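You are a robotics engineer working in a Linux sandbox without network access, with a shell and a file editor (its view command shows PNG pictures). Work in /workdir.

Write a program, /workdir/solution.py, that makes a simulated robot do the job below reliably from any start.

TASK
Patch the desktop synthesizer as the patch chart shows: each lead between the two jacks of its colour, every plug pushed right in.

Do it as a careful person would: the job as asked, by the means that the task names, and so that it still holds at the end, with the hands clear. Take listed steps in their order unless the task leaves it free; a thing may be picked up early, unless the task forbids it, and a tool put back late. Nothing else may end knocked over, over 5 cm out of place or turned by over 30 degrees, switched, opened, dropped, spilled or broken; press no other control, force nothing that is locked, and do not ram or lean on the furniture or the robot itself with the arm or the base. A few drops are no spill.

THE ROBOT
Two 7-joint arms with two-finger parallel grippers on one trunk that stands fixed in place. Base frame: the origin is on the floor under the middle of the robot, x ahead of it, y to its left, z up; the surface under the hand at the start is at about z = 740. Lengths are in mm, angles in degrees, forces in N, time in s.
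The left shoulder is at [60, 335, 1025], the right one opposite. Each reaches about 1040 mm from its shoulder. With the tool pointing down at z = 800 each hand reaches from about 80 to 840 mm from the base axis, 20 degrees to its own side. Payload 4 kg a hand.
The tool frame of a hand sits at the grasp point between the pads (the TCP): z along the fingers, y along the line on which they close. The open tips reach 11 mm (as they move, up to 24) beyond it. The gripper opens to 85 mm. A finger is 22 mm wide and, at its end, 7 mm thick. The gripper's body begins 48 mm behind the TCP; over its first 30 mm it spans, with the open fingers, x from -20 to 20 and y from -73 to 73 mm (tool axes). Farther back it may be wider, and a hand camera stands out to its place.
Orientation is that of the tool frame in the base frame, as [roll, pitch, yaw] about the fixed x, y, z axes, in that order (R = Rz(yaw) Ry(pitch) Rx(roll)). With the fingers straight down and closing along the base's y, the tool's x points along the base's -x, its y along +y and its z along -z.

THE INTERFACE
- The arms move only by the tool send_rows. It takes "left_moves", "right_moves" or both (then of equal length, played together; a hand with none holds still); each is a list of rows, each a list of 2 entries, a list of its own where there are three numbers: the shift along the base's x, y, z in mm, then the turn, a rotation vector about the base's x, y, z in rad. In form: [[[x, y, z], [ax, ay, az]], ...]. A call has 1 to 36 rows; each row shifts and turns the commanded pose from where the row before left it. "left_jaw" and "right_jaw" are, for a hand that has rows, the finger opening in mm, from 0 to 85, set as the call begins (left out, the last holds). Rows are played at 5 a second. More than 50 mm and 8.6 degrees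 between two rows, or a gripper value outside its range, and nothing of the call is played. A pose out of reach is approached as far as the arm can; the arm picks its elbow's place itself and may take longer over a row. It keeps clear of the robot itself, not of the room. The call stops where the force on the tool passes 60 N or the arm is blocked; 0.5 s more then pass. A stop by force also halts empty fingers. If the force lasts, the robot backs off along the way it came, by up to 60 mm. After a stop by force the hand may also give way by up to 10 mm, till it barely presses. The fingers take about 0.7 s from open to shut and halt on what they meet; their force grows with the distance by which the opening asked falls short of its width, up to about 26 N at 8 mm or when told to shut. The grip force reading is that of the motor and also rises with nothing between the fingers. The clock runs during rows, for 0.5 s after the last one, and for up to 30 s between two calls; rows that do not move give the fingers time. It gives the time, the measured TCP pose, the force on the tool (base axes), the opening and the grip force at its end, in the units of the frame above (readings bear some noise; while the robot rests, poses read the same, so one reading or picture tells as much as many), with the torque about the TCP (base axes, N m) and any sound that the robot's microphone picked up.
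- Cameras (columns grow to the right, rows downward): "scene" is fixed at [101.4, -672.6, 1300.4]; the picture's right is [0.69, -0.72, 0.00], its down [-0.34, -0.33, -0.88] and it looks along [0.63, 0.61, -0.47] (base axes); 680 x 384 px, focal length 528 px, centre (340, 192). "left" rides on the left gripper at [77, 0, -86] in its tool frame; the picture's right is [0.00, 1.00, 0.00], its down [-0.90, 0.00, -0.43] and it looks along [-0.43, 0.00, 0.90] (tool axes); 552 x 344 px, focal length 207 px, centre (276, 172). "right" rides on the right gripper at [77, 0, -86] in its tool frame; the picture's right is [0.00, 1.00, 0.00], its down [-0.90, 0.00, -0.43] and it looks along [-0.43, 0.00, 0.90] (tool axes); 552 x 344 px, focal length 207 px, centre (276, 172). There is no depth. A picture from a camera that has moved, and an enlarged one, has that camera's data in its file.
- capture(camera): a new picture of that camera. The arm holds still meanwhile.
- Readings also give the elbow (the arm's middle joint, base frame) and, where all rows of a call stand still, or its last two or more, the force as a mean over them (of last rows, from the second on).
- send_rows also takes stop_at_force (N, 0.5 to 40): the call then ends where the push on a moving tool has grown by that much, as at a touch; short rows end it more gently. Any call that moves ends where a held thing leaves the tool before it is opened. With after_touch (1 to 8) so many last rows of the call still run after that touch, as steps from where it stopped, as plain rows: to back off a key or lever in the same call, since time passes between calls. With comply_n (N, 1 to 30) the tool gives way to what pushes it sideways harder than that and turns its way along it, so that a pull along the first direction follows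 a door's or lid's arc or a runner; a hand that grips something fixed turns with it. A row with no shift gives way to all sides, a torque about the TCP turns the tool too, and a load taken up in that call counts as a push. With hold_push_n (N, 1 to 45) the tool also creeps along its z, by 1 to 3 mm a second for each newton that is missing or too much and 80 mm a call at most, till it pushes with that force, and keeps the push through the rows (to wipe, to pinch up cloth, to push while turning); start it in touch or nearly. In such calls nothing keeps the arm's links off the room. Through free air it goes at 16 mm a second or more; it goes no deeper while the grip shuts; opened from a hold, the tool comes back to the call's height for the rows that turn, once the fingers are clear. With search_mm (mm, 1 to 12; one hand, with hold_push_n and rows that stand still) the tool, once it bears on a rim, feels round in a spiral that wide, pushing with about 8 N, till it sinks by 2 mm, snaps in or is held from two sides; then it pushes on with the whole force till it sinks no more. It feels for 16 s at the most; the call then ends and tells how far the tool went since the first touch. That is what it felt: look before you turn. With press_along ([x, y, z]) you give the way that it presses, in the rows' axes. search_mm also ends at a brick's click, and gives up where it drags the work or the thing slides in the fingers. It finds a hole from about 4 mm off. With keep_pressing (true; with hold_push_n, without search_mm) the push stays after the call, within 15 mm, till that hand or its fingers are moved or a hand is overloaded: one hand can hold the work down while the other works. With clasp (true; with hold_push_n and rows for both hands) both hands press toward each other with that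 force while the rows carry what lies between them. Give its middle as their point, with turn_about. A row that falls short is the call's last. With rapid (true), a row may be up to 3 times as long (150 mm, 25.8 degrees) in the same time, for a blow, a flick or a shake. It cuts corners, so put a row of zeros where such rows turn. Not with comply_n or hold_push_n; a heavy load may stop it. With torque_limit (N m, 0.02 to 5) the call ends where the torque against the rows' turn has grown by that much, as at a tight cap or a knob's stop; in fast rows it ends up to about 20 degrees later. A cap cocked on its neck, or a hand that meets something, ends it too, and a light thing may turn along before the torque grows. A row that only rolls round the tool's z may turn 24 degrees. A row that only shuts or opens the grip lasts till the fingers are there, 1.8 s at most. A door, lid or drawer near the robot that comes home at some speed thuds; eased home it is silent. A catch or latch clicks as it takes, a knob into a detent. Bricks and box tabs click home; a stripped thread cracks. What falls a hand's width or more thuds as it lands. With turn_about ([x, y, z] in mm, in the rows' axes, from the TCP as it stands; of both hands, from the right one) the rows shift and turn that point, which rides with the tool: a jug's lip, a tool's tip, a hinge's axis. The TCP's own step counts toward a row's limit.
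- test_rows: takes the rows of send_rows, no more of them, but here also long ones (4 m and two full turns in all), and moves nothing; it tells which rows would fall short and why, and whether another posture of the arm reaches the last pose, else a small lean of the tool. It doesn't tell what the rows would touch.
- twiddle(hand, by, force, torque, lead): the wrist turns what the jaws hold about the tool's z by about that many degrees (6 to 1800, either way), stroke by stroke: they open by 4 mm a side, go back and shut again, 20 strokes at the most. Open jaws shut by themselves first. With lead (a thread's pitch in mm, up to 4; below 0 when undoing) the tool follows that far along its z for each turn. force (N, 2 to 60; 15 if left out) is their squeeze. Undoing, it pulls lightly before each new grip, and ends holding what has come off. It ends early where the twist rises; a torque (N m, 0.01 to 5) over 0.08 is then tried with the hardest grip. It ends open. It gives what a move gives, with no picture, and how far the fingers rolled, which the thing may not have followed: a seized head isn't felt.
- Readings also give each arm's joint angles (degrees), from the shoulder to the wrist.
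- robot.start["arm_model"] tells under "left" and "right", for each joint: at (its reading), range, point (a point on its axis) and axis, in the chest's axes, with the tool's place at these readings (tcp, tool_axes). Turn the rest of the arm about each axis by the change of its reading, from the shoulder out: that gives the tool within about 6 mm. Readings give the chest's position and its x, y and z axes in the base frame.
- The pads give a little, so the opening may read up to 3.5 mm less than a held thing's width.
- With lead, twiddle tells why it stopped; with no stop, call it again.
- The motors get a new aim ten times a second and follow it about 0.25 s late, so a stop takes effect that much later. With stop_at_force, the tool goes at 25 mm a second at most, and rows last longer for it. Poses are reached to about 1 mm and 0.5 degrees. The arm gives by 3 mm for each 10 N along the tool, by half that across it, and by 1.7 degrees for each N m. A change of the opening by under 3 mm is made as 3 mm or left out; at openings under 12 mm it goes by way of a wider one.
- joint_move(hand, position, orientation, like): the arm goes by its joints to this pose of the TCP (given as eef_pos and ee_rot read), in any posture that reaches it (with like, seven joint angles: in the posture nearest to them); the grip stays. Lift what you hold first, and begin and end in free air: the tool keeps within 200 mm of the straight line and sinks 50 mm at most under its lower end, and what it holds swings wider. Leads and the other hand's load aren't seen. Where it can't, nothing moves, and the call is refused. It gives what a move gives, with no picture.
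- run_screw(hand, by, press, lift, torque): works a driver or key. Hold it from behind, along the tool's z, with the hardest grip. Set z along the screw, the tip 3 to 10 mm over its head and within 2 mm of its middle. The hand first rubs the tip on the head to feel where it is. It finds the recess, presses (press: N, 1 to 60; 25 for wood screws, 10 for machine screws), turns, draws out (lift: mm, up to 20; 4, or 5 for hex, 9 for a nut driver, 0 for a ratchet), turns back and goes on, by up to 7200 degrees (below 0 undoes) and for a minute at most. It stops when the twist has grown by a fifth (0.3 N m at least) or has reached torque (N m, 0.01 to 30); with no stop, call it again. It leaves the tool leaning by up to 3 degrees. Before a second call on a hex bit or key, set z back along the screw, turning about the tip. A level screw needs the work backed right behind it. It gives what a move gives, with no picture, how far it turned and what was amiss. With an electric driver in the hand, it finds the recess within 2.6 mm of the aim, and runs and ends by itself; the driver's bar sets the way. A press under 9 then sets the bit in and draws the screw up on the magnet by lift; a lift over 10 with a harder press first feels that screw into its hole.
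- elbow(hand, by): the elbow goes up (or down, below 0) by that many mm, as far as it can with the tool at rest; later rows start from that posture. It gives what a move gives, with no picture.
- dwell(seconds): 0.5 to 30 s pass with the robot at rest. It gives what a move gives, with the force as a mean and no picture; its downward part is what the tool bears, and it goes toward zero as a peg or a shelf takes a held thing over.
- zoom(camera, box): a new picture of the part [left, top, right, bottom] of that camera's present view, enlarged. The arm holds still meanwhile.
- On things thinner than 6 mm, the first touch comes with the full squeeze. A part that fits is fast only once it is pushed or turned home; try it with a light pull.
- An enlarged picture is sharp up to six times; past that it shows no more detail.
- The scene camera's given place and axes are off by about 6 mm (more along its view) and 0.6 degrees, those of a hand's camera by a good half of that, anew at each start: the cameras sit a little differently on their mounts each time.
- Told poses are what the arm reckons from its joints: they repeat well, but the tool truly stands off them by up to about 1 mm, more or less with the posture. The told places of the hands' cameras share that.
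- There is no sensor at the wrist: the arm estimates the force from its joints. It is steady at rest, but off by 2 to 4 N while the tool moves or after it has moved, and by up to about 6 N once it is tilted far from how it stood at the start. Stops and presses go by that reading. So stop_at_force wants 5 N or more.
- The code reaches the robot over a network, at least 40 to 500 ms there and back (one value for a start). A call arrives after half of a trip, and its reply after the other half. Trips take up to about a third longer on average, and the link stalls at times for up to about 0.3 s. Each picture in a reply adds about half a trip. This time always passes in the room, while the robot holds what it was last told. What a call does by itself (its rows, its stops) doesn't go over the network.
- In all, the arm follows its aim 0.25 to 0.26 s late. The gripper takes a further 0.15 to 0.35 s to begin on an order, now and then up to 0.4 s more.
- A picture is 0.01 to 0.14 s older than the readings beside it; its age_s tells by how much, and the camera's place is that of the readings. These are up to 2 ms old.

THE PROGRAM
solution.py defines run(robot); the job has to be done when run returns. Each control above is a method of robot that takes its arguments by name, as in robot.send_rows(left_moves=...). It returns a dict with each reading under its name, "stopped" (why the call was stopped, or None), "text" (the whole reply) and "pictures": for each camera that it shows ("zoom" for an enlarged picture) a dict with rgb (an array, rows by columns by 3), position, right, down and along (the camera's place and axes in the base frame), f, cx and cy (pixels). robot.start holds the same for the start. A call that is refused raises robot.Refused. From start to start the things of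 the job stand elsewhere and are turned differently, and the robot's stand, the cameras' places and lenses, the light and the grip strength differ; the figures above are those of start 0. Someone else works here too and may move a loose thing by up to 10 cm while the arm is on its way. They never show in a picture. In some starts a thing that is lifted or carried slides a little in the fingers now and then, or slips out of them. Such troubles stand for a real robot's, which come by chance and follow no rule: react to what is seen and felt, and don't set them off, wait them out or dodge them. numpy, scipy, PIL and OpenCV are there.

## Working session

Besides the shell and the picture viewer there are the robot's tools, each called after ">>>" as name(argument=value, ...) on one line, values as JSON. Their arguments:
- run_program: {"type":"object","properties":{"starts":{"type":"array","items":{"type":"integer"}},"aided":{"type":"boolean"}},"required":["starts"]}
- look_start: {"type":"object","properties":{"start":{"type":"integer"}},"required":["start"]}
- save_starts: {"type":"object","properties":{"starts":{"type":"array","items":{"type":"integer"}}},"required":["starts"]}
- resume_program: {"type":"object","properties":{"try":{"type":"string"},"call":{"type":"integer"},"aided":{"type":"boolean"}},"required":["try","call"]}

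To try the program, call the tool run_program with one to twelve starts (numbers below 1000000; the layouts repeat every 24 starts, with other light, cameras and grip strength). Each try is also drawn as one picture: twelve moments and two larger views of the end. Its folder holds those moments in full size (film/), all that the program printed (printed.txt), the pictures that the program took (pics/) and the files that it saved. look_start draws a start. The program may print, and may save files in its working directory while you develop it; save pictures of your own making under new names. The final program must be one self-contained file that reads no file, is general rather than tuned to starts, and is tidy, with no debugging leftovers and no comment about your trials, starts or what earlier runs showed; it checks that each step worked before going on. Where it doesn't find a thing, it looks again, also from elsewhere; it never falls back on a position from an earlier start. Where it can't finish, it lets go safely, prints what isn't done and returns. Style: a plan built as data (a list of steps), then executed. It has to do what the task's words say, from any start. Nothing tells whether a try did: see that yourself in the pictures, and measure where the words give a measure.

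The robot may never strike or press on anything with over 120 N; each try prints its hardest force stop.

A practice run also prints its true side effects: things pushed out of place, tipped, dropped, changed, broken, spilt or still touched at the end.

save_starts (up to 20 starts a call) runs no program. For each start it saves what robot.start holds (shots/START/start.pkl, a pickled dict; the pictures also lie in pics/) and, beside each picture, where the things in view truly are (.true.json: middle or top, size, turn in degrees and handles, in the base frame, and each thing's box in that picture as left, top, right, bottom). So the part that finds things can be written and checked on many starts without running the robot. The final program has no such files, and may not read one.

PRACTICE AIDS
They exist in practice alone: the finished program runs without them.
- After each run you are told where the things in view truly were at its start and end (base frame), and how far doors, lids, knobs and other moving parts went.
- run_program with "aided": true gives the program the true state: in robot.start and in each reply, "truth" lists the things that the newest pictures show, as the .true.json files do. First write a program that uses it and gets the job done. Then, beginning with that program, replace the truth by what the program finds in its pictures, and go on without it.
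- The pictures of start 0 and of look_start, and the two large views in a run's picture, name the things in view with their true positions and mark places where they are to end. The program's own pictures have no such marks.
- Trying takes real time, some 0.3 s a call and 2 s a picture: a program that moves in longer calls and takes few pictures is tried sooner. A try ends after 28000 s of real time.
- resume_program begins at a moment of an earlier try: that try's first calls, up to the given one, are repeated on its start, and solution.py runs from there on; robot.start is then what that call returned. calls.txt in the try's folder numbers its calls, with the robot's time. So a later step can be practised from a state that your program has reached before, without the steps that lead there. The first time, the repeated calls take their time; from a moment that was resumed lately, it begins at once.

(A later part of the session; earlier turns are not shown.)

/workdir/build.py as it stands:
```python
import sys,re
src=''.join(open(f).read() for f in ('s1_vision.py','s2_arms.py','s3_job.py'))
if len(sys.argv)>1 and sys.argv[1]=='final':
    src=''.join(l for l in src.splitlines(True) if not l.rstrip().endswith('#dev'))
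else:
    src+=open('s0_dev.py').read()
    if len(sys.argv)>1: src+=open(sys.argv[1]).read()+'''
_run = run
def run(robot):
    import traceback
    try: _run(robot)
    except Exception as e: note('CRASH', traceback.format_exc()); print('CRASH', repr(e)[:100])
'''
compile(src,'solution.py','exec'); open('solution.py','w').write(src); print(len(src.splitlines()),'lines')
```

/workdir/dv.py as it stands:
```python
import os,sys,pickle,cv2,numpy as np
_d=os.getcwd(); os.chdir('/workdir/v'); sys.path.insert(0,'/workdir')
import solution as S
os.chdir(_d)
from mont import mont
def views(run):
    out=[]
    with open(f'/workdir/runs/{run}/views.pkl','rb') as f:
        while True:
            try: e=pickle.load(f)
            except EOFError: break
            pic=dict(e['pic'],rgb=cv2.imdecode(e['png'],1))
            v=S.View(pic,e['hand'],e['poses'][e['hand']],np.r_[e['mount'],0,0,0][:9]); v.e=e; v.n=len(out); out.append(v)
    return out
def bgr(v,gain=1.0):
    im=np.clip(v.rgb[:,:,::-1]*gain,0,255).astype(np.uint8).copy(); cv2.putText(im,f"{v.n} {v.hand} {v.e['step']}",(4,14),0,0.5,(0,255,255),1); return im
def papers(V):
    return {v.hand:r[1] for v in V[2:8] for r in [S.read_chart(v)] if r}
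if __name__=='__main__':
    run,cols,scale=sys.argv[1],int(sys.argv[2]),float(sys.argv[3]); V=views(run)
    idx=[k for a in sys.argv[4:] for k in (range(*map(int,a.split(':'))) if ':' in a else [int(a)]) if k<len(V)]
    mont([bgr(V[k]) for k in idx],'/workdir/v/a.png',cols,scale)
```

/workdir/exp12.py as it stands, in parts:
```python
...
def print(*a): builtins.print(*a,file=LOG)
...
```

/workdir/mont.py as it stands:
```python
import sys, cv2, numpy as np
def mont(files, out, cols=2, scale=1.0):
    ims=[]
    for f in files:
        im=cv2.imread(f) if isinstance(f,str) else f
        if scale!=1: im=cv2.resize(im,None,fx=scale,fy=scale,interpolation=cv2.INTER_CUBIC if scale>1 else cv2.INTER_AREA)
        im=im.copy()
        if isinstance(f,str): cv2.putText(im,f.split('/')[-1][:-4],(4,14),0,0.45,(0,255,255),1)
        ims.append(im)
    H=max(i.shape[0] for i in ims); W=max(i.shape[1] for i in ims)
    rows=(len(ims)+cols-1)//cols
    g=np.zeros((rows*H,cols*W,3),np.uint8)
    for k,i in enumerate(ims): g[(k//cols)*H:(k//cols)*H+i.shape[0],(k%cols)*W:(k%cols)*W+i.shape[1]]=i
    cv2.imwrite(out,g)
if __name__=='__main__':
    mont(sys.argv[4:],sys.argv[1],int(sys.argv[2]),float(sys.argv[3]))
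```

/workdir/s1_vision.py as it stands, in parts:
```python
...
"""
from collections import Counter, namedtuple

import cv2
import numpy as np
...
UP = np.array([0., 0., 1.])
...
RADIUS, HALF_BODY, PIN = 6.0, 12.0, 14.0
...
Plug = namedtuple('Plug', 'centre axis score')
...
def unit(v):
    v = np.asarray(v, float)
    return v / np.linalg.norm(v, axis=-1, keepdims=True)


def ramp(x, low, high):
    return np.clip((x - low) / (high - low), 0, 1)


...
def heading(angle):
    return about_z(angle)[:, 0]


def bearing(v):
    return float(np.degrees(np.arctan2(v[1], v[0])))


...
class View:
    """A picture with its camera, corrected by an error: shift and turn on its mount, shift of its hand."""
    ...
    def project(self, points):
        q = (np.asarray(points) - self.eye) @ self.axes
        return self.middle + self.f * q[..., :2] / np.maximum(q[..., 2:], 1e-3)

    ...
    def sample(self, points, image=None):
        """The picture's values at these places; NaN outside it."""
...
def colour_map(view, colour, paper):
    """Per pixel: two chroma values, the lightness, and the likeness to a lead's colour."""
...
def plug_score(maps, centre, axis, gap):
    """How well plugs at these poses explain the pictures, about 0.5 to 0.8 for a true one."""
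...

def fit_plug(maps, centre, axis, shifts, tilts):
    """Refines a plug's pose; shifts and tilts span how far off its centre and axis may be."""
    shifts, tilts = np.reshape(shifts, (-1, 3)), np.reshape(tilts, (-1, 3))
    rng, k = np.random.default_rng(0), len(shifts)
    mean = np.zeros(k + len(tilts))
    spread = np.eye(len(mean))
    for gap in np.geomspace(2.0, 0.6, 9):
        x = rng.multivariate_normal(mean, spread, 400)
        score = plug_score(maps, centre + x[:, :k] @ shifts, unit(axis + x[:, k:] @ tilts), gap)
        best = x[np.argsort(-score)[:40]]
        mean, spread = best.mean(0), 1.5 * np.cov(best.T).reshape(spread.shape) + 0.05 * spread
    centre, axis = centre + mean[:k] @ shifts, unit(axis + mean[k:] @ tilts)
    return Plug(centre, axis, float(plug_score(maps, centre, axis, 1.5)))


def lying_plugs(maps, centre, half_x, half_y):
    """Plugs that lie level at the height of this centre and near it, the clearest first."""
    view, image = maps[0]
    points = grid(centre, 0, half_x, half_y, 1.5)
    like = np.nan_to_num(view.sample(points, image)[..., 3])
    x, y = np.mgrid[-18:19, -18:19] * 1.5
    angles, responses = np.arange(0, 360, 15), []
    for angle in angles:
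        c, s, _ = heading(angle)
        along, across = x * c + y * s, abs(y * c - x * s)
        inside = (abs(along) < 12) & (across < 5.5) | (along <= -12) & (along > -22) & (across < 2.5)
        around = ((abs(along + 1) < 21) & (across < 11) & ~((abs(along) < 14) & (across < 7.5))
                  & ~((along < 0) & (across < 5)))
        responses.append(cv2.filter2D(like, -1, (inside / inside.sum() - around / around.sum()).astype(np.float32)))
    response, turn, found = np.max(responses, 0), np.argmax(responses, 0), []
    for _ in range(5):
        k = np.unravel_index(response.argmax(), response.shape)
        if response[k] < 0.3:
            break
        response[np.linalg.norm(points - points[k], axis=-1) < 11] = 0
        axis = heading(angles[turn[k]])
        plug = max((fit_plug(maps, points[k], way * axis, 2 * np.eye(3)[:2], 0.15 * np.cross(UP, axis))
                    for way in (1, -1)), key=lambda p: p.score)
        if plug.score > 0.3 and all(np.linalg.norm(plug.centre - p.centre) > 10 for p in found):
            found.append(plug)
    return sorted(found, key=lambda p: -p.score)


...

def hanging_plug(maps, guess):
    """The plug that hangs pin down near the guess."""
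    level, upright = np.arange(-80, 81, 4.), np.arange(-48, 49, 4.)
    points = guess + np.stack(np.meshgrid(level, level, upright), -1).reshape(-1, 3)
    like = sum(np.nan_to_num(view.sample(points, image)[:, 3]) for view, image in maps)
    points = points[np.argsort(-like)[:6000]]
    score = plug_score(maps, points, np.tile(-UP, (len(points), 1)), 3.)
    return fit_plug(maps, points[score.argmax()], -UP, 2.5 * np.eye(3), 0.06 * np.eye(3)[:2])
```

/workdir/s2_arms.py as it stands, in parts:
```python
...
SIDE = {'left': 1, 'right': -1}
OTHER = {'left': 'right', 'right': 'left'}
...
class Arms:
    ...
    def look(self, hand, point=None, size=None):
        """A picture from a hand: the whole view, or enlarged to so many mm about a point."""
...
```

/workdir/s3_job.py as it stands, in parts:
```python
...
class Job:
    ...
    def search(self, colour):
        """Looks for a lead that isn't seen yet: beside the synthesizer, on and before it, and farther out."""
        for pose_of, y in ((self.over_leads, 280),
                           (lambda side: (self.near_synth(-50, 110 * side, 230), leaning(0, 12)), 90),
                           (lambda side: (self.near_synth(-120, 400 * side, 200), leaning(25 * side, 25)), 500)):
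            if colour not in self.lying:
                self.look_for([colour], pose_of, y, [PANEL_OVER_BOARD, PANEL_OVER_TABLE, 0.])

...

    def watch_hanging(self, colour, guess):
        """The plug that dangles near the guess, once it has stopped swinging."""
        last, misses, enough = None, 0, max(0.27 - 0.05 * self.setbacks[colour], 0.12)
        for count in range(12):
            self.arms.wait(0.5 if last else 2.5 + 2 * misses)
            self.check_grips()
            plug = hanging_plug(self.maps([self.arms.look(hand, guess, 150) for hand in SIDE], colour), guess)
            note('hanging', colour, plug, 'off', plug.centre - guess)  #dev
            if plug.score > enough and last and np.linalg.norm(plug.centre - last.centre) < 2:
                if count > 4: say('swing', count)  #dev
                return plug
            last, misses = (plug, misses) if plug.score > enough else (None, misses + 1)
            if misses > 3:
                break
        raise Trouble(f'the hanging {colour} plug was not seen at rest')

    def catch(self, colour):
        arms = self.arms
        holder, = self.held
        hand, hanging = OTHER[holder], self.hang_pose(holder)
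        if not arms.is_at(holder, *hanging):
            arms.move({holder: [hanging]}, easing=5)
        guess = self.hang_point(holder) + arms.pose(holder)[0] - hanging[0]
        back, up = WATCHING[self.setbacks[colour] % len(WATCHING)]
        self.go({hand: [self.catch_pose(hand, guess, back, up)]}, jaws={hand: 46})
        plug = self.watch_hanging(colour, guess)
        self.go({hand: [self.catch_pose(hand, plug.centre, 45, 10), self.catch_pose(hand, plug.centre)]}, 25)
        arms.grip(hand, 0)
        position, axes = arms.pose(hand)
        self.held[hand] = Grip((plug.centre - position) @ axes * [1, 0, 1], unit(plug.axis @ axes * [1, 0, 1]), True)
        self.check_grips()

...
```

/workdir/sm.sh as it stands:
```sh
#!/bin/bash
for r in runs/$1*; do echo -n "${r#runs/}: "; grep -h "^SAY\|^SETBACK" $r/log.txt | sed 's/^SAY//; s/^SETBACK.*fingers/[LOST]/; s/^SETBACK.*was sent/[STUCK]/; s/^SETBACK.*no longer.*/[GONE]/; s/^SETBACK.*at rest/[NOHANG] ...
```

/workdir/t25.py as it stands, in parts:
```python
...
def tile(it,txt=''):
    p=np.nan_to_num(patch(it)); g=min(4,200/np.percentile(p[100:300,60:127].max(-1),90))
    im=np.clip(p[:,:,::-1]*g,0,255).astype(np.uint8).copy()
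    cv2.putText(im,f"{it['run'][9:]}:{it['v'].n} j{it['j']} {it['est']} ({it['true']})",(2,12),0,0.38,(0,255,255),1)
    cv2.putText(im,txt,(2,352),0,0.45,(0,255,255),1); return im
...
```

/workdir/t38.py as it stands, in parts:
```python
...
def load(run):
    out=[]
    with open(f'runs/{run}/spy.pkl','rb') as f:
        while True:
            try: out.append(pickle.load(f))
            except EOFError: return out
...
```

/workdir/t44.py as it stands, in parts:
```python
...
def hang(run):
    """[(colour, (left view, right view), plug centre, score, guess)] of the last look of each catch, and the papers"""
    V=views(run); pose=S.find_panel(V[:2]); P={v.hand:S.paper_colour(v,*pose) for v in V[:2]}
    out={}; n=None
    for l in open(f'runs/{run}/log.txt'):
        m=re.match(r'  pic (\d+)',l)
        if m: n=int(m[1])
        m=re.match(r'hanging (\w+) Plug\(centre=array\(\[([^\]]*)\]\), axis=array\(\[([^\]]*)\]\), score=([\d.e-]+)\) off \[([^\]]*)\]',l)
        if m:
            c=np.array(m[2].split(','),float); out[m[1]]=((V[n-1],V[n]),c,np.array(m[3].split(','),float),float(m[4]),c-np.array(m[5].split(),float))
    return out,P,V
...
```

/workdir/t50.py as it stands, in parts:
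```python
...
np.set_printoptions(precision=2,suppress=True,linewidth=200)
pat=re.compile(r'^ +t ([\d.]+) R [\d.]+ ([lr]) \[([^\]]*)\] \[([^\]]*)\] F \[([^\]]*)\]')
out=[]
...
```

```bash
cd /workdir && python3 - <<'E'
from dv import *
ims=[]
for run,idx in (('051_start241',[78,81,92,112]),('051_start240',[60,61,72]),('051_start248',[56,57]),('051_start249',[56,57])):
    V=views(run); ims+=[bgr(V[k],1.3) for k in idx]
mont(ims,'v/a.png',3,0.75)
E
```

```text
(no output)
```

View /workdir/v/a.png

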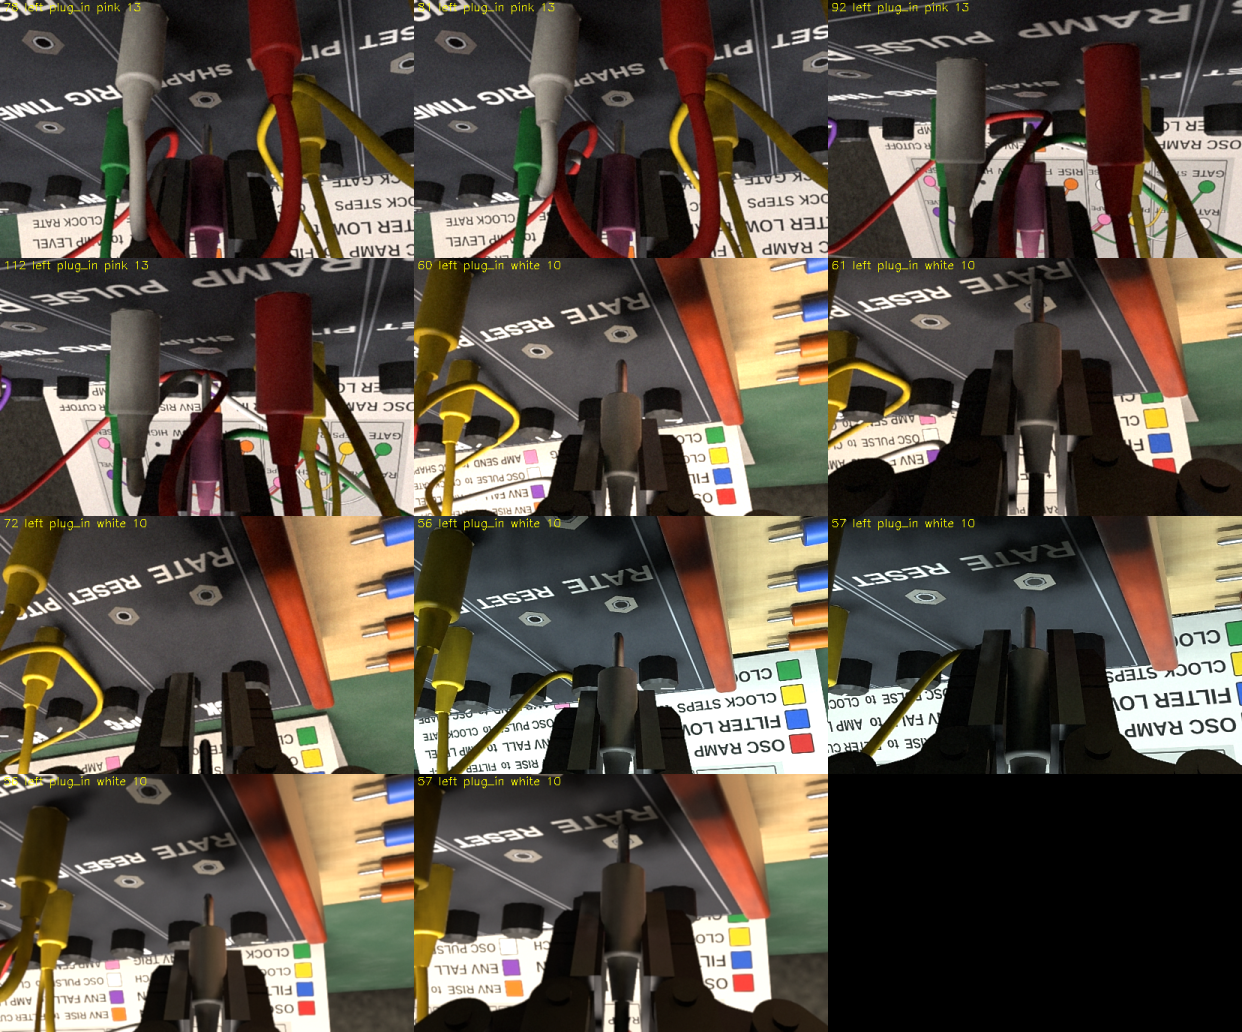

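```bash
cd /workdir && for s in 240 248 249 241 243 244 252 253; do echo == $s; grep "^hanging white" runs/051_start$s/log.txt | sed 's/hanging white Plug(centre=array(//; s/), axis=array(/ /; s/), score=\(.....\)[0-9]*)/ \1/' | tr -s ' ' | head -$([ $s = 240 -o $s = 248 ] && echo 10 || echo 3); done; grep -n "catch white" -A7 runs/051_start240/log.txt | grep pic | head -8; cat t45.py | head -30
```

```text
== 240
[ 575.22, -100.95, 922.65] [-0.01, -0. , -1. ] 0.344 off [ 7.37 -18.68 -7.78]
[ 575.73, -101.57, 921.98] [-0.03, 0.07, -1. ] 0.327 off [ 7.88 -19.3 -8.45]
[ 605.62, -148.73, 908.38] [ 0.01, -0.16, -0.99] 0.221 off [ 40.06 -66.91 -21.7 ]
[ 604.87, -148.81, 908.43] [-0.03, -0.15, -0.99] 0.226 off [ 39.31 -66.99 -21.65]
[547.28, -92.61, 972.27] [-0.03, -0.12, -0.99] 0.118 off [-17.88 -10.89 42.39]
[569.68, -77.83, 931.4 ] [ 0.11, -0.18, -0.98] 0.144 off [4.52 3.89 1.53]
[571.77, -77.28, 927.4 ] [ 0.1 , -0.19, -0.98] 0.146 off [ 6.61 4.44 -2.47]
[573.12, -77.17, 919.16] [-0.11, -0.24, -0.96] 0.138 off [ 7.96 4.55 -10.71]
[ 627.15, -144.91, 935.9 ] [-0.02, 0.06, -1. ] 0.151 off [ 61.89 -62.89 5.33]
[639.04, -25.28, 963.23] [-0.26, -0. , -0.96] 0.098 off [73.78 56.74 32.66]
== 248
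[580.09, 97.91, 924.21] [-0. , 0.06, -1. ] 0.295 off [ 8.65 -21.29 -6.71]
[579.53, 97.69, 923.98] [-0.05, 0.05, -1. ] 0.298 off [ 8.1 -21.52 -6.95]
[608.68, 51.38, 912.72] [-0.04, -0.16, -0.99] 0.230 off [ 36.64 -67.07 -18.25]
[608.49, 51.39, 912.91] [-0.05, -0.16, -0.99] 0.237 off [ 36.45 -67.06 -18.07]
[564.61, 148.87, 903.89] [ 0.08, -0.06, -0.99] 0.146 off [ -7.23 31.22 -26.89]
[539.21, 133.72, 968.2 ] [ 0.07, 0.06, -1. ] 0.090 off [-32.64 16.07 37.43]
[565.9 , 149.64, 904.56] [ 0. , 0.08, -1. ] 0.138 off [ -5.94 31.99 -26.21]
[564.71, 148.65, 903.27] [ 0.06, -0.09, -0.99] 0.126 off [ -7.14 31. -27.51]
[647.22, 186.29, 944.03] [ 0.19, -0.17, -0.97] 0.102 off [75.47 68.64 13.35]
[646.96, 186.46, 944.44] [ 0.15, -0.17, -0.97] 0.076 off [75.21 68.8 13.76]
== 249
[578.5 , -76.51, 923.44] [-0.04, 0.11, -0.99] 0.293 off [ 7.99 -21.97 -7.59]
[578.59, -76.5 , 923.41] [-0.05, 0.11, -0.99] 0.288 off [ 8.09 -21.97 -7.62]
[570.08, -63.34, 948.17] [ 0.11, -0.06, -0.99] 0.147 off [-0.34 -8.85 18. ]
== 241
[567.84, -89.25, 930.91] [-0.03, -0. , -1. ] 0.525 off [ 1.01 -7.13 1.48]
[567.83, -89.23, 930.99] [-0.03, 0.01, -1. ] 0.554 off [ 1. -7.11 1.56]
== 243
[555.66, -19.57, 930.93] [-0.04, 0.02, -1. ] 0.483 off [ 1.33 -6.49 0.72]
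[555.73, -19.58, 930.86] [-0.04, 0.02, -1. ] 0.490 off [ 1.4 -6.5 0.65]
== 244
[565.05, 21.17, 931.72] [-0.02, -0.01, -1. ] 0.570 off [ 0.42 -6.5 0.64]
[565.03, 21.17, 931.73] [-0.02, -0.01, -1. ] 0.558 off [ 0.4 -6.51 0.65]
== 252
[554.91, -76.49, 932.54] [-0.04, 0.05, -1. ] 0.538 off [ 0.04 -11.16 1.6 ]
[554.99, -76.49, 932.5 ] [-0.04, 0.05, -1. ] 0.537 off [ 0.12 -11.15 1.55]
== 253
[566.28, -94.37, 932.31] [-0.03, 0.02, -1. ] 0.418 off [ 1.65 -6.78 0.83]
[566.26, -94.1 , 932.56] [-0.04, 0.05, -1. ] 0.480 off [ 1.63 -6.5 1.08]
274-  pic 52 left real 726
275-  pic 53 right real 727
277-  pic 54 left real 731
278-  pic 55 right real 732
429-  pic 81 left real 1203
430-  pic 82 right real 1204
432-  pic 83 left real 1207
433-  pic 84 right real 1208
from dv import *
D=pickle.load(open('hang.pkl','rb'))
def mk(e): return S.View(dict(e['pic'],rgb=cv2.imdecode(e['png'],1)),e['hand'],e['tool'],e['mount'])
def find(key,col):
    es,c,a,sc,g,P=D[key]; vs=[mk(e) for e in es]
    maps=[(v,S.colour_map(v,col,P[v.hand])) for v in vs]
    p=S.hanging_plug(maps,g); return p,[round(float(S.plug_score([m],p.centre,p.axis,1.5)),2) for m in maps],np.linalg.norm(p.centre-c)
if __name__=='__main__':
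    K=[k for k in D if k[1] in('red','blue','orange')][::3]
    print('false',sorted((round(p.score,2),s) for k in K for p,s,_ in [find(k,'white')])[-8:])
    print('true',sorted((round(p.score,2),s,round(d,1)) for k in D if k[1]=='white' for p,s,d in [find(k,'white')])[:10])
```

```bash
cd /workdir && cat > t54.py <<'E'
from dv import *
import re
np.set_printoptions(precision=2,suppress=True,linewidth=200)
def case(run,colour='white',nth=0):
    L=open(f'runs/{run}/log.txt').read().split('\n')
    i=[k for k,l in enumerate(L) if l.startswith('hanging '+colour)][nth]
    pics=[int(l.split()[1]) for l in L[:i] if l.startswith('  pic')][-2:]
    n=[np.array(re.split(r'[ ,]+',x.strip()),float) for x in re.findall(r'\[([^\]]*)\]',L[i])]
    ch=next(l for l in L if l.startswith('chart')); P={h:np.array(re.search(h+r"': array\(\[([^\]]*)",ch)[1].split(','),float) for h in S.SIDE}
    V=views(run); return [V[k] for k in pics],P,n[0],n[0]-n[2]
if __name__=='__main__':
    ims=[]
    for run in ('051_start240','051_start248','051_start241'):
        vs,P,c,g=case(run)
        for v in vs:
            im=bgr(v); m=np.repeat((S.colour_map(v,'white',P[v.hand])[...,3:]*255).astype(np.uint8),3,2)
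            for p,col in ((c,(0,0,255)),(g+[1,-7,1],(0,255,0))):
                for I in (im,m): cv2.circle(I,tuple(map(int,v.project(p))),3,col,-1)
            u=v.project(c).astype(int); cr=lambda a:cv2.resize(a[max(u[1]-70,0):u[1]+70,u[0]-70:u[0]+70],(300,300))
            ims+=[cr(im),cr(m)]
    mont(ims,'v/a.png',4,1)
E
python3 t54.py
```

```text
(no output)
```

View /workdir/v/a.png

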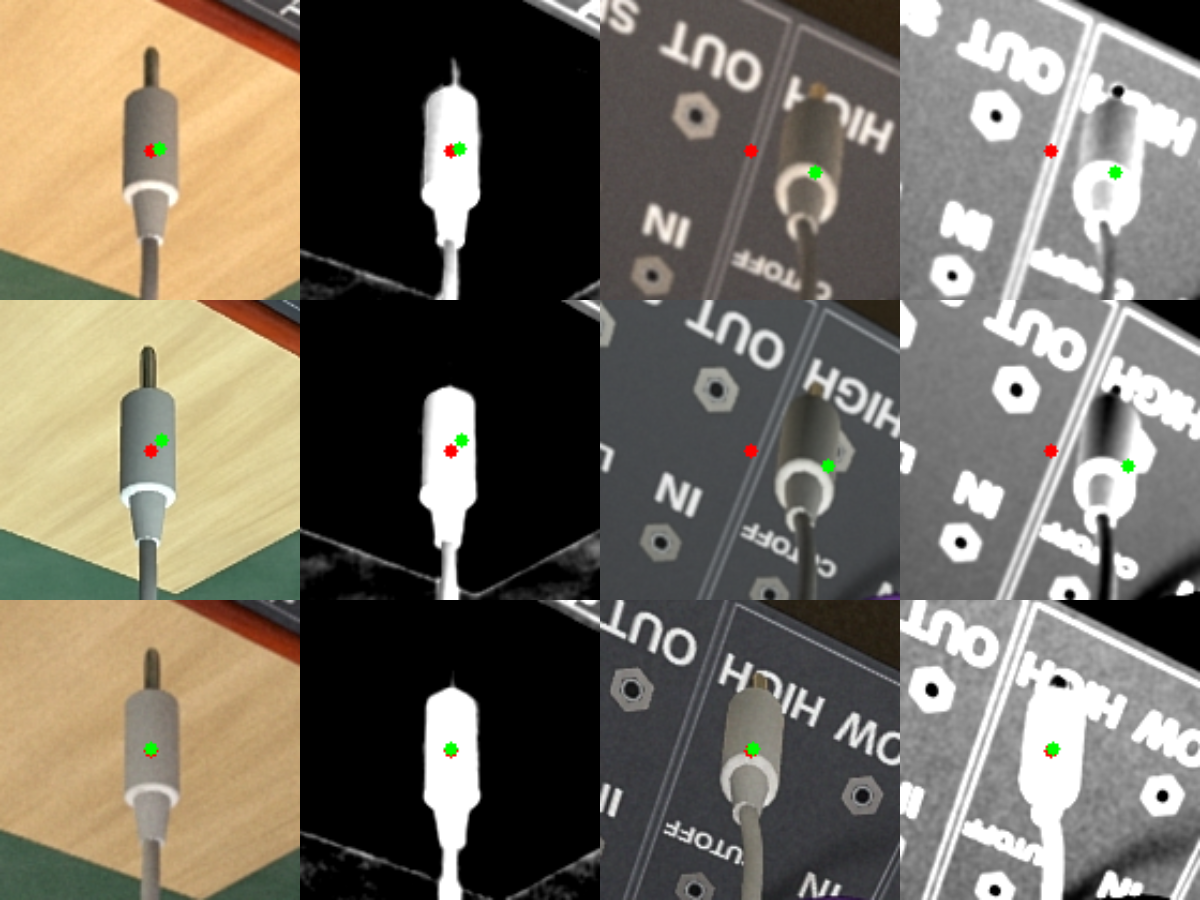

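```bash
cd /workdir && cat t44.py | head -30; cat > t55.py <<'E'
from t54 import *
def rim(view,centres):
    light=np.log(view.rgb.sum(-1,keepdims=True)+10)
    arc=np.array([S.heading(S.bearing(view.eye-centres.mean(0))+a) for a in range(-120,121,15)])
    top=centres[:,None]+12*S.UP
    a=view.sample(top+5.1*arc,light)[...,0]; b=view.sample(top+6*arc+1.5*arc,light)[...,0]; c=view.sample(top+3.4*arc+2.5*S.UP,light)[...,0]
    return np.percentile(np.nan_to_num(a-b),30,axis=1)
for run in ('051_start240','051_start248','051_start249','050_start194','050_start137','051_start241'):
    vs,P,c,g=case(run)
    maps=[(v,S.colour_map(v,'white',P[v.hand])) for v in vs]
    p=S.fit_plug(maps[:1],c,-S.UP,2.5*np.eye(3),0.06*np.eye(3)[:2]); ray=S.unit(p.centre-vs[0].eye)
    d=np.arange(-24,25,2.); C=p.centre+d[:,None]*ray
    print(run,'mono off',p.centre-g,round(p.score,2),'pair off',c-g,'dist',np.linalg.norm(p.centre-vs[0].eye).round(),np.linalg.norm(p.centre-vs[1].eye).round())
    for m in maps: print('  ',(100*S.plug_score([m],C,np.tile(p.axis,(len(C),1)),1.5)).astype(int))
    print('  ',(100*rim(vs[1],C)).astype(int))
E
python3 t55.py
```

```text
from dv import *
import glob,re
def hang(run):
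    """[(colour, (left view, right view), plug centre, score, guess)] of the last look of each catch, and the papers"""
    V=views(run); pose=S.find_panel(V[:2]); P={v.hand:S.paper_colour(v,*pose) for v in V[:2]}
    out={}; n=None
    for l in open(f'runs/{run}/log.txt'):
        m=re.match(r'  pic (\d+)',l)
        if m: n=int(m[1])
        m=re.match(r'hanging (\w+) Plug\(centre=array\(\[([^\]]*)\]\), axis=array\(\[([^\]]*)\]\), score=([\d.e-]+)\) off \[([^\]]*)\]',l)
        if m:
            c=np.array(m[2].split(','),float); out[m[1]]=((V[n-1],V[n]),c,np.array(m[3].split(','),float),float(m[4]),c-np.array(m[5].split(),float))
    return out,P,V
if __name__=='__main__':
  D={}
  for d in sorted(glob.glob('runs/050_*')+glob.glob('runs/036_*')+glob.glob('runs/029_*')):
    H,P,V=hang(d[5:])
    for col,(vs,c,a,sc,g) in H.items():
        D[d[5:],col]=([dict(pic=dict(v.e['pic']),png=v.e['png'],hand=v.hand,tool=v.tool,mount=v.e['mount']) for v in vs],c,a,sc,g,P)
    if 'white' in H:
        vs,c,a,sc,g=H['white']; s=''
        for v in vs:
            core=S.outline(v.eye,c,a,1.)[0]; rgb=np.nanmean(v.sample(core),0)/P[v.hand]; t=S.chroma(rgb)
            s+=f' {v.hand[0]} {t.real:.3f} {t.imag:.3f} L{rgb.mean():.2f}'
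        print(d[5:],round(sc,2),s)
  pickle.dump(D,open('hang.pkl','wb'))
  for col in S.INKS: x=sorted(v[3] for k,v in D.items() if k[1]==col); print(col,np.round(x[:4],2),round(np.median(x),2))
051_start240 mono off [  4.11 -14.34  -3.59] 0.61 pair off [  7.37 -18.68  -7.78] dist 279.0 358.0
   [51 52 54 55 56 57 58 59 60 61 61 61 61 61 61 61 61 60 60 59 58 57 56 54 53]
   [ -5  -2  -4  -1   2 -12  -6   0  -8   1   3  -4  -5  -1   3   4   2   2   1   0   0   0  -1  -2  -4]
   [ -3  -3   0  -1  -1 -19 -27  58  77  -2 -37 -23  -5   3  -4  -9  -4   0   0  -2 -12 -22  -4  -1  -2]
051_start248 mono off [-0.4  -9.57  2.47] 0.61 pair off [  8.65 -21.29  -6.71] dist 268.0 361.0
   [55 56 57 58 59 59 60 60 61 61 61 61 60 60 59 59 58 58 57 56 55 55 54 52 51]
   [  2   0   3   0   2  -1   0   1   0  -3   1 -12   0  -7  -2 -10 -11  -4  -4 -13   2   0   0  -2   0]
   [  0   0  -1   0  -1  -1 -49 -10   0  -1  -1 -46 -21  71  58 -30 -35 -18  -8  -2  -1  -5  -2   0  -1]
051_start249 mono off [  6.63 -19.8   -5.71] 0.53 pair off [  7.99 -21.97  -7.59] dist 292.0 372.0
   [51 51 52 52 52 52 52 53 53 53 53 53 53 53 53 52 52 52 52 50 49 47 45 43 41]
   [-25   0 -10   3  -1   4   0   1   5  -1  -8 -12  -5   2   4  -1   3  -6 -14 -15 -18 -20 -15  -9  -8]
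   [ -2   0   0   0 -56   0  80  -1 -44 -22  -8  -3   0   0  -2   0  -1  -4  -2   0  -1  -1   0  -1  -1]
050_start194 mono off [ 2.19 -8.89 -1.92] 0.61 pair off [ 0.9  -7.33 -0.81] dist 276.0 367.0
   [54 56 57 58 58 59 59 60 60 60 60 60 60 60 60 60 59 59 58 57 56 54 52 50 47]
   [  0   1   4   8  -7  -3 -16   1   0  -1  -2   8   9  -7   2  -6  -1  -1   3   2  -3  -4  -6 -10   3]
   [ -1   0  -1  -3 -10  -1  -1   0   0 -29  15  80   0 -48 -25 -29 -10   0 -17  -4   0   0   0  -1   0]
050_start137 mono off [ 62.27 -36.55 -54.28] 0.14 pair off [ 54.61 -28.82 -46.48] dist 349.0 440.0
   [12 12 12 12 13 13 13 13 13 14 14 14 14 14 14 14 14 14 14 14 14 14 14 14 14]
   [ -7 -12 -11   8   4  -4   2  -6  -8  -5 -11 -10  -9   2   3   4   2   1   3   3   6   2   3   0  -5]
   [ -1  -7 -17   0   0  -1   0   1   0   0  -1   0   0  -1  -1  -1   0   0   0  -2  -1  -1   0   0   1]
051_start241 mono off [  3.62 -10.55  -1.24] 0.64 pair off [ 1.01 -7.13  1.48] dist 277.0 365.0
   [57 58 59 61 62 62 62 63 63 63 63 63 63 63 63 62 62 62 61 60 59 58 56 55 53]
   [ -2  -4   0  -3 -20  -6 -21  -1  15  39  48   2   0  -5   0   1   2   4   1   0  -4  -8  -6  -4  -6]
   [ -1   0 -66  -4  -1  -4  -1  -1  -8  43  43  -4   0  -2 -18 -22  -6  -9   0   0  -1  -3  -3  -3  -6]
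```

```bash
cd /workdir && for s in 241 243 245 251 252 240; do echo == $s; sed -n '/===== unplug pink/,/===== pick blue/p' runs/051_start$s/log.txt | grep "^hanging\|=====\|SETBACK" | sed 's/hanging pink Plug(centre=array(.*), axis=array(/H/; s/), score=\(....\)[0-9]*)/ \1/; s/=====//; s/SETBACK.*fingers/LOST/; s/SETBACK.*jack/NOHOLE/' | tr -s ' ' | tr '\n' ';' | cut -c1-800; echo; done; python3 dv.py 051_start241 4 0.55 82:86 102:106
```

```text
== 241
 unplug pink 9; make_ready pink;H[-0.22, -0.16, -0.96] 0.35 off [-18.88 31.39 31.34];H[-0.48, 0.18, -0.86] 0.72 off [-19.9 32.87 31.82]; plug_in pink 9; plug_in pink 13;NOHOLE; plug_in pink 13;NOHOLE; unplug pink 9; make_ready pink;H[-0.08, -0.03, -1. ] 0.20 off [ 51.74 -59.73 -1.95];H[-0.48, 0.09, -0.87] 0.59 off [-26.4 28.49 24.89];H[-0.06, -0.01, -1. ] 0.21 off [ 60.01 -69.98 -6.11];H[-0.4 , 0.15, -0.91] 0.60 off [-26.47 29.67 23.79];H[-0.5 , 0.12, -0.86] 0.72 off [-26.76 28.9 25.07]; plug_in pink 9; plug_in pink 13;NOHOLE; plug_in pink 13;NOHOLE; pick blue;

== 243
 unplug pink 9; make_ready pink;H[-0.44, 0.02, -0.9 ] 0.68 off [-29.81 36.92 23.85];H[-0.45, -0.01, -0.89] 0.69 off [-29.51 36.66 23.79]; plug_in pink 9; plug_in pink 13;NOHOLE; plug_in pink 13;NOHOLE; unplug pink 9; make_ready pink;H[-0.1 , 0.16, -0.98] 0.27 off [-43.13 39.12 23.29];H[-0.1 , 0.16, -0.98] 0.28 off [-43.17 39.11 23.38];LOST; catch pink;H[-0.42, -0.03, -0.91] 0.58 off [-35.86 30.47 19. ];H[-0.37, -0.01, -0.93] 0.53 off [-35.63 30.46 18.81];LOST; pick blue;

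== 245
 unplug pink 9; make_ready pink;H[-0.08, 0.17, -0.98] 0.25 off [-25.11 39.87 22.51];H[-0.37, 0.04, -0.93] 0.56 off [-23.09 38.17 28.55];H[-0.06, 0.17, -0.98] 0.25 off [-25.38 39.83 22.57];H[-0.05, 0.17, -0.99] 0.25 off [-25.42 39.68 22.59]; plug_in pink 9; plug_in pink 13;NOHOLE; unplug pink 9; make_ready pink;H[-0.1 , 0.16, -0.98] 0.21 off [-37.94 37.08 22.21];H[-0.32, 0.11, -0.94] 0.31 off [-35.91 37.39 22.89];H[-0.4 , 0.07, -0.92] 0.46 off [-35.64 36.64 23.62]; plug_in pink 9; plug_in pink 13;NOHOLE; unplug pink 9; make_ready pink;H[ 0.03, 0.18, -0.98] 0.28 off [-27.29 33.19 32.11];H[ 0.03, 0.18, -0.98] 0.27 off [-27.16 33.16 32.29];LOST; catch pink;H[ 0.05, 0.2 , -0.98] 0.29 off [-32.64 32.75 17.03];H[ 0.05, 0.19, -0.98] 0.28 off [-32.38 32.7 16.73]; make_ready pink; plug_in pink 9; pl

== 251
 unplug pink 9; make_ready pink;H[-0.02, 0.14, -0.99] 0.26 off [-43.14 42.69 29.5 ];H[-0.04, 0.13, -0.99] 0.23 off [-42.86 42.81 29.44];LOST; catch pink;H[ 0.05, 0.16, -0.99] 0.22 off [-41.96 31.69 22.23];H[-0.39, -0.02, -0.92] 0.55 off [-38.24 31.81 22.64];H[ 0.01, 0.15, -0.99] 0.25 off [-41.36 31.81 21.9 ];H[-0.41, -0. , -0.91] 0.54 off [-38.24 32.15 23.22];H[-0.43, 0. , -0.9 ] 0.61 off [-38.49 31.96 23.82]; make_ready pink; plug_in pink 9; plug_in pink 13;NOHOLE; unplug pink 9; make_ready pink;H[-0.4 , 0.08, -0.91] 0.36 off [-45.6 34.64 29.12];H[ 0.09, 0.2 , -0.97] 0.19 off [-45.7 37.63 16.69];H[-0.33, 0.08, -0.94] 0.33 off [-45.78 34.89 28.75];H[-0.24, 0.09, -0.97] 0.29 off [-45.88 35.2 27.12];LOST; catch pink;H[-0.42, -0.03, -0.91] 0.60 off [-39.22 30.14 21.9 ];H[-0.38, 0.05, -0.92] 0

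== 252
 unplug pink 9; make_ready pink;H[-0.12, -0.09, -0.99] 0.43 off [-18.39 27.49 29.17];H[-0.12, -0.09, -0.99] 0.43 off [-18.37 27.5 29.2 ]; plug_in pink 9; plug_in pink 13;LOST; unplug pink 9; catch pink;H[-0.38, 0.29, -0.88] 0.73 off [-24.33 26.52 23.37];H[-0.11, -0.06, -0.99] 0.41 off [-22.64 23.68 21.76];H[-0.44, 0.3 , -0.85] 0.74 off [-24.88 26.37 23.79];H[-0.4 , 0.28, -0.87] 0.74 off [-24.51 26.37 23.86]; make_ready pink; plug_in pink 9; plug_in pink 13;NOHOLE; unplug pink 9; make_ready pink;H[ 0.01, -0.3 , -0.95] 0.39 off [-28.89 28.4 21.22];H[-0.44, 0.27, -0.86] 0.75 off [-29.41 29.15 21.13]; plug_in pink 9; plug_in pink 13;NOHOLE; plug_in pink 13;NOHOLE; pick blue;

== 240
 unplug pink 9; make_ready pink;H[-0.45, 0.14, -0.88] 0.72 off [-26.21 36.01 24.26];H[-0.51, 0.15, -0.85] 0.74 off [-26.37 35.92 24.81]; plug_in pink 9; plug_in pink 13;NOHOLE; plug_in pink 13;SETBACK a hand did not get where it was sent; unplug pink 9; catch pink;H[-0.16, -0.26, -0.95] 0.39 off [-28.34 28.92 20.65];H[-0.14, -0.29, -0.95] 0.42 off [-29.28 30.26 21.47];LOST; catch pink;H[-0.04, 0.2 , -0.98] 0.25 off [-31.84 28.72 15.31];H[-0.1 , 0.12, -0.99] 0.22 off [-32.07 28.4 16.86]; make_ready pink; plug_in pink 9; plug_in pink 13;NOHOLE; pick blue;
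```

View /workdir/v/a.png

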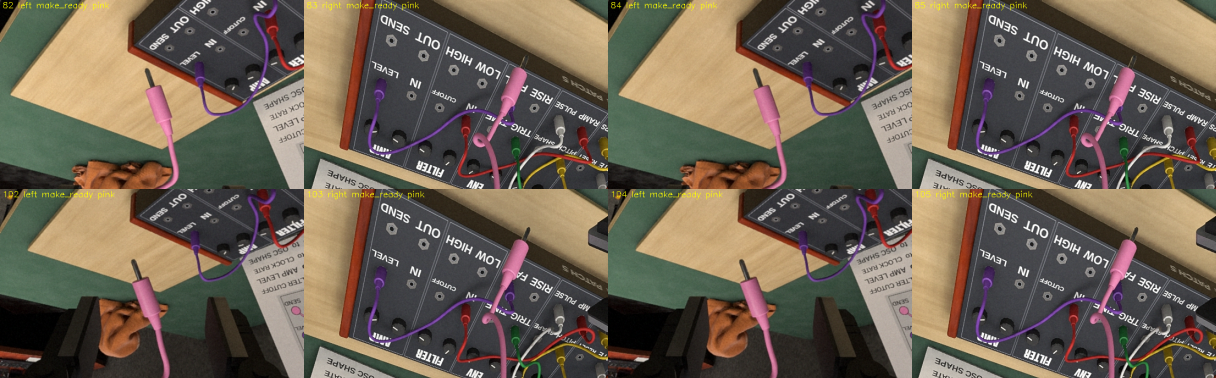

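```bash
cd /workdir && for s in 244 250 253 247; do grep SUMMARY runs/051_start$s/log.txt | grep -o "real.*"; done; nproc; python3 - <<'E'
s=open('s1_vision.py').read()
def sub(a,b,new):
    global s
    i=s.index(a); j=s.index(b,i) if b else len(s); s=s[:i]+new+s[j:]
def rep(a,b):
    global s
    assert s.count(a)==1,(a,s.count(a)); s=s.replace(a,b)
rep('from collections import Counter, namedtuple\n','from collections import Counter, namedtuple\nfrom functools import partial\n')
sub('def fit_plug','def lying_plugs','''def fit_plug(score, centre, axis, shifts, tilts):
    """Refines a plug's pose by a score; shifts and tilts span how far off its centre and axis may be."""
    shifts, tilts = np.reshape(shifts, (-1, 3)), np.reshape(tilts, (-1, 3))
    rng, k = np.random.default_rng(0), len(shifts)
    mean = np.zeros(k + len(tilts))
    spread = np.eye(len(mean))
    for gap in np.geomspace(2.0, 0.6, 9):
        x = rng.multivariate_normal(mean, spread, 400)
        best = x[np.argsort(-score(centre + x[:, :k] @ shifts, unit(axis + x[:, k:] @ tilts), gap))[:40]]
        mean, spread = best.mean(0), 1.5 * np.cov(best.T).reshape(spread.shape) + 0.05 * spread
    centre, axis = centre + mean[:k] @ shifts, unit(axis + mean[k:] @ tilts)
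    return Plug(centre, axis, float(score(centre, axis, 1.5)))


''')
rep('''        plug = max((fit_plug(maps, points[k], way * axis, 2 * np.eye(3)[:2], 0.15 * np.cross(UP, axis))
                    for way in (1, -1)), key=lambda p: p.score)
''','''        plug = max((fit_plug(partial(plug_score, maps), points[k], way * axis, 2 * np.eye(3)[:2], 0.15 * np.cross(UP, axis))
                    for way in (1, -1)), key=lambda p: p.score)
''')
sub('def hanging_plug',None,'''def rim_score(view, image, centre, axis):
    """How clearly the lit rim round a plug's top shows, which it does even where its side is lost in shade."""
    top, axis = (centre - HALF_BODY * axis)[..., None, :], axis[..., None, :]
    across = unit(np.cross(axis, view.eye - top))
    angles = np.radians(np.arange(-120, 121, 15))[:, None]
    arc = np.sin(angles) * across + np.cos(angles) * np.cross(across, axis)
    rim, around = (view.sample(top + radius * arc, image) for radius in (RADIUS - 0.9, RADIUS + 1.2))
    return np.percentile(np.nan_to_num(rim[..., 3] * ramp(rim[..., 2] - around[..., 2], 0, 0.08)), 30, axis=-1)


def hanging_plug(beside, above, guess):
    """The plug that hangs near the guess, from the colour maps of a view from beside it and one from above."""
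    def score(centre, axis, gap):
        tilt = np.linalg.norm(axis + UP, axis=-1)
        return (plug_score([beside, above], centre, axis, gap) + 0.2 * rim_score(*above, centre, axis)
                - 0.03 * ramp(tilt, 0.04, 0.2))

    def best(centres, axes, gap):
        centres, axes = np.broadcast_arrays(centres[:, None], unit(axes))
        k = np.unravel_index(score(centres, axes, gap).argmax(), centres.shape[:2])
        return centres[k], axes[k]

    level, upright = np.arange(-80, 81, 4.), np.arange(-48, 49, 4.)
    points = guess + np.stack(np.meshgrid(level, level, upright), -1).reshape(-1, 3)
    like = sum(np.nan_to_num(view.sample(points, image)[:, 3]) for view, image in (beside, above))
    points = points[np.argsort(-like)[:6000]]
    points = points[np.argsort(-plug_score([beside, above], points, np.tile(-UP, (len(points), 1)), 3.))[:600]]
    axes = [-UP] + [0.45 * heading(angle) - UP for angle in range(0, 360, 45)]
    rough = fit_plug(score, *best(points, axes, 3.), 2.5 * np.eye(3), 0.08 * np.eye(3)[:2])
    sight = rough.centre + np.outer(np.arange(-40, 41), unit(rough.centre - beside[0].eye))
    return fit_plug(score, *best(sight, [-UP, rough.axis], 1.5), np.eye(3), 0.05 * np.eye(3)[:2])
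''')
open('s1_vision.py','w').write(s)
s=open('s3_job.py').read()
rep('''            plug = hanging_plug(self.maps([self.arms.look(hand, guess, 150) for hand in SIDE], colour), guess)
''','''            plug = hanging_plug(*self.maps([self.arms.look(eye, guess, 150) for eye in (hand, OTHER[hand])], colour), guess)
''')
rep('def watch_hanging(self, colour, guess):','def watch_hanging(self, hand, colour, guess):')
rep('self.watch_hanging(colour, guess)','self.watch_hanging(hand, colour, guess)')
open('s3_job.py','w').write(s)
E
python3 build.py; cat > t56.py <<'E'
from dv import *
import re,glob
def cases(run):
    L=open(f'runs/{run}/log.txt').read().split('\n'); V=views(run)
    ch=next(l for l in L if l.startswith('chart')); P={h:np.array(re.search(h+r"': array\(\[([^\]]*)",ch)[1].split(','),float) for h in S.SIDE}
    pics=[]; seen={}; out=[]; step=0
    for l in L:
        if l.startswith('====='): step+=1
        if l.startswith('  pic'): pics.append(int(l.split()[1]))
        if l.startswith('hanging'):
            n=[np.array(re.split(r'[ ,]+',x.strip()),float) for x in re.findall(r'\[([^\]]*)\]',l)]; col=l.split()[1]
            first=seen.setdefault(col,step)==step
            vs=sorted((V[k] for k in pics[-2:]),key=lambda v:v.eye[2])
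            out.append(dict(run=run,col=col,first=first,step=step,c=n[0],a=n[1],g=n[0]-n[2],sc=float(re.search(r'score=([\d.e-]+)',l)[1]),P=P,n=pics[-1],
              es=[dict(pic=dict(v.e['pic']),png=v.e['png'],hand=v.hand,tool=v.tool,mount=v.e['mount']) for v in vs]))
    return out
D=[c for d in sorted(glob.glob('runs/05[01]_*')) for c in cases(d[5:])]
pickle.dump(D,open('hang2.pkl','wb')); print(len(D))
E
python3 t56.py; cat > t57.py <<'E'
from dv import *
import time
from multiprocessing import Pool
np.set_printoptions(precision=2,suppress=True,linewidth=200)
D=pickle.load(open('hang2.pkl','rb'))
def mk(e): return S.View(dict(e['pic'],rgb=cv2.imdecode(e['png'],1)),e['hand'],e['tool'],e['mount'])
def find(d,col=None):
    vs=[mk(e) for e in d['es']]; return S.hanging_plug(*[(v,S.colour_map(v,col or d['col'],d['P'][v.hand])) for v in vs],d['g'])
def last(sel): return list({(d['run'],d['step']):d for d in D if sel(d)}.values())
if __name__=='__main__':
    t=time.time()
    K=last({'w':lambda d:d['col']=='white' and d['first'],'W':lambda d:d['col']=='white' and not d['first'],'p':lambda d:d['col']!='white' and not d['first']}[sys.argv[1]])
    for d,p in zip(K,Pool().map(find,K)): print(d['run'][4:],d['n'],d['col'][:2],'old',(d['c']-d['g']).round(1),d['a'][:2],round(d['sc'],2),' new',(p.centre-d['g']).round(1),p.axis[:2],round(p.score,2))
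    print(time.time()-t)
E
OMP_NUM_THREADS=1 python3 t57.py w
```

```text
real 1613
real 1568
real 1545
real 2042
2
1308 lines
549
start137 60 wh old [ -3.6 -14.8 -30.1] [0.12 0.12] 0.21  new [ 12.7  -3.5 -16.1] [0.15 0.34] 0.26
start150 51 wh old [ 1.3 -6.8  1.1] [-0.03 -0.01] 0.55  new [ 1.3 -6.9  1.1] [-0.02 -0.01] 0.74
start160 70 wh old [ 1.2 -5.6  1.1] [0.01 0.  ] 0.44  new [ 1.2 -5.5  1.1] [ 0. -0.] 0.64
start162 51 wh old [ 1.4 -8.2  0.3] [-0.04  0.02] 0.55  new [ 1.4 -8.1  0.3] [-0.04  0.03] 0.72
start163 51 wh old [-0.1 -8.8  0.2] [-0.05  0.01] 0.5  new [ 0.1 -8.9  0. ] [-0.02 -0.  ] 0.68
start164 51 wh old [-7.6 12.2  1.1] [-0.03 -0.  ] 0.52  new [-7.8 12.3  1.1] [-0.03  0.01] 0.71
start170 51 wh old [ 1.3 -7.5  1. ] [0.   0.02] 0.48  new [ 1.3 -7.5  1.4] [-0.03  0.02] 0.69
start174 54 wh old [ 0.4 -8.1  0.1] [-0.08  0.04] 0.5  new [ 0.2 -8.6 -0.7] [-0.03 -0.  ] 0.67
start194 55 wh old [ 1.  -7.2 -0.5] [0.03 0.03] 0.29  new [ 1.2 -7.3 -1.2] [0.02 0.01] 0.54
start198 52 wh old [ 1.2 -9.4  0.5] [0.01 0.01] 0.45  new [ 1.1 -9.4  0.7] [0.01 0.  ] 0.66
start218 54 wh old [ 0.6 -6.8  0.5] [-0.03 -0.01] 0.5  new [ 0.7 -6.8  0.3] [-0.03 -0.01] 0.68
start242 69 wh old [  0.7 -12.8   0.6] [-0.02  0.  ] 0.5  new [  0.7 -12.8   0.6] [-0.02  0.  ] 0.7
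start240 55 wh old [  7.9 -19.3  -8.5] [-0.03  0.07] 0.33  new [-0.1 -8.4  0.9] [0.01 0.03] 0.53
start241 51 wh old [ 1.  -7.1  1.6] [-0.03  0.01] 0.55  new [ 1.  -7.3  1.5] [-0.02 -0.03] 0.74
start243 51 wh old [ 1.4 -6.5  0.6] [-0.04  0.02] 0.49  new [ 1.4 -6.5  0.6] [-0.04  0.02] 0.69
start244 51 wh old [ 0.4 -6.5  0.6] [-0.02 -0.01] 0.56  new [ 0.4 -6.5  0.6] [-0.02 -0.01] 0.7
start245 51 wh old [ 1.6 -9.1  1.8] [-0.06  0.02] 0.43  new [ 1.4 -9.3  1.2] [-0.    0.01] 0.7
start247 51 wh old [ 0.1 -7.5  1.5] [-0.01  0.05] 0.47  new [-0.1 -7.6  2.3] [-0.06  0.04] 0.69
start248 51 wh old [  8.1 -21.5  -7. ] [-0.05  0.05] 0.3  new [  1.2 -11.8   0.4] [ 0.02 -0.03] 0.53
start249 51 wh old [  8.1 -22.   -7.6] [-0.05  0.11] 0.29  new [  0.5 -11.5   0.6] [ 0.05 -0.  ] 0.5
start250 52 wh old [  0.8 -10.2   1.5] [-0.04  0.05] 0.59  new [  0.5 -10.3   1.6] [-0.05  0.02] 0.72
start251 51 wh old [ 0.2 -8.3  0.1] [ 0.01 -0.01] 0.55  new [ 0.  -8.3  0.7] [-0.04 -0.02] 0.75
start252 51 wh old [  0.1 -11.2   1.5] [-0.04  0.05] 0.54  new [  0.3 -11.7   1. ] [-0.01 -0.02] 0.73
start253 51 wh old [ 1.6 -6.5  1.1] [-0.04  0.05] 0.48  new [ 1.7 -7.1  0.3] [-0.01 -0.  ] 0.64
6.262737274169922
```

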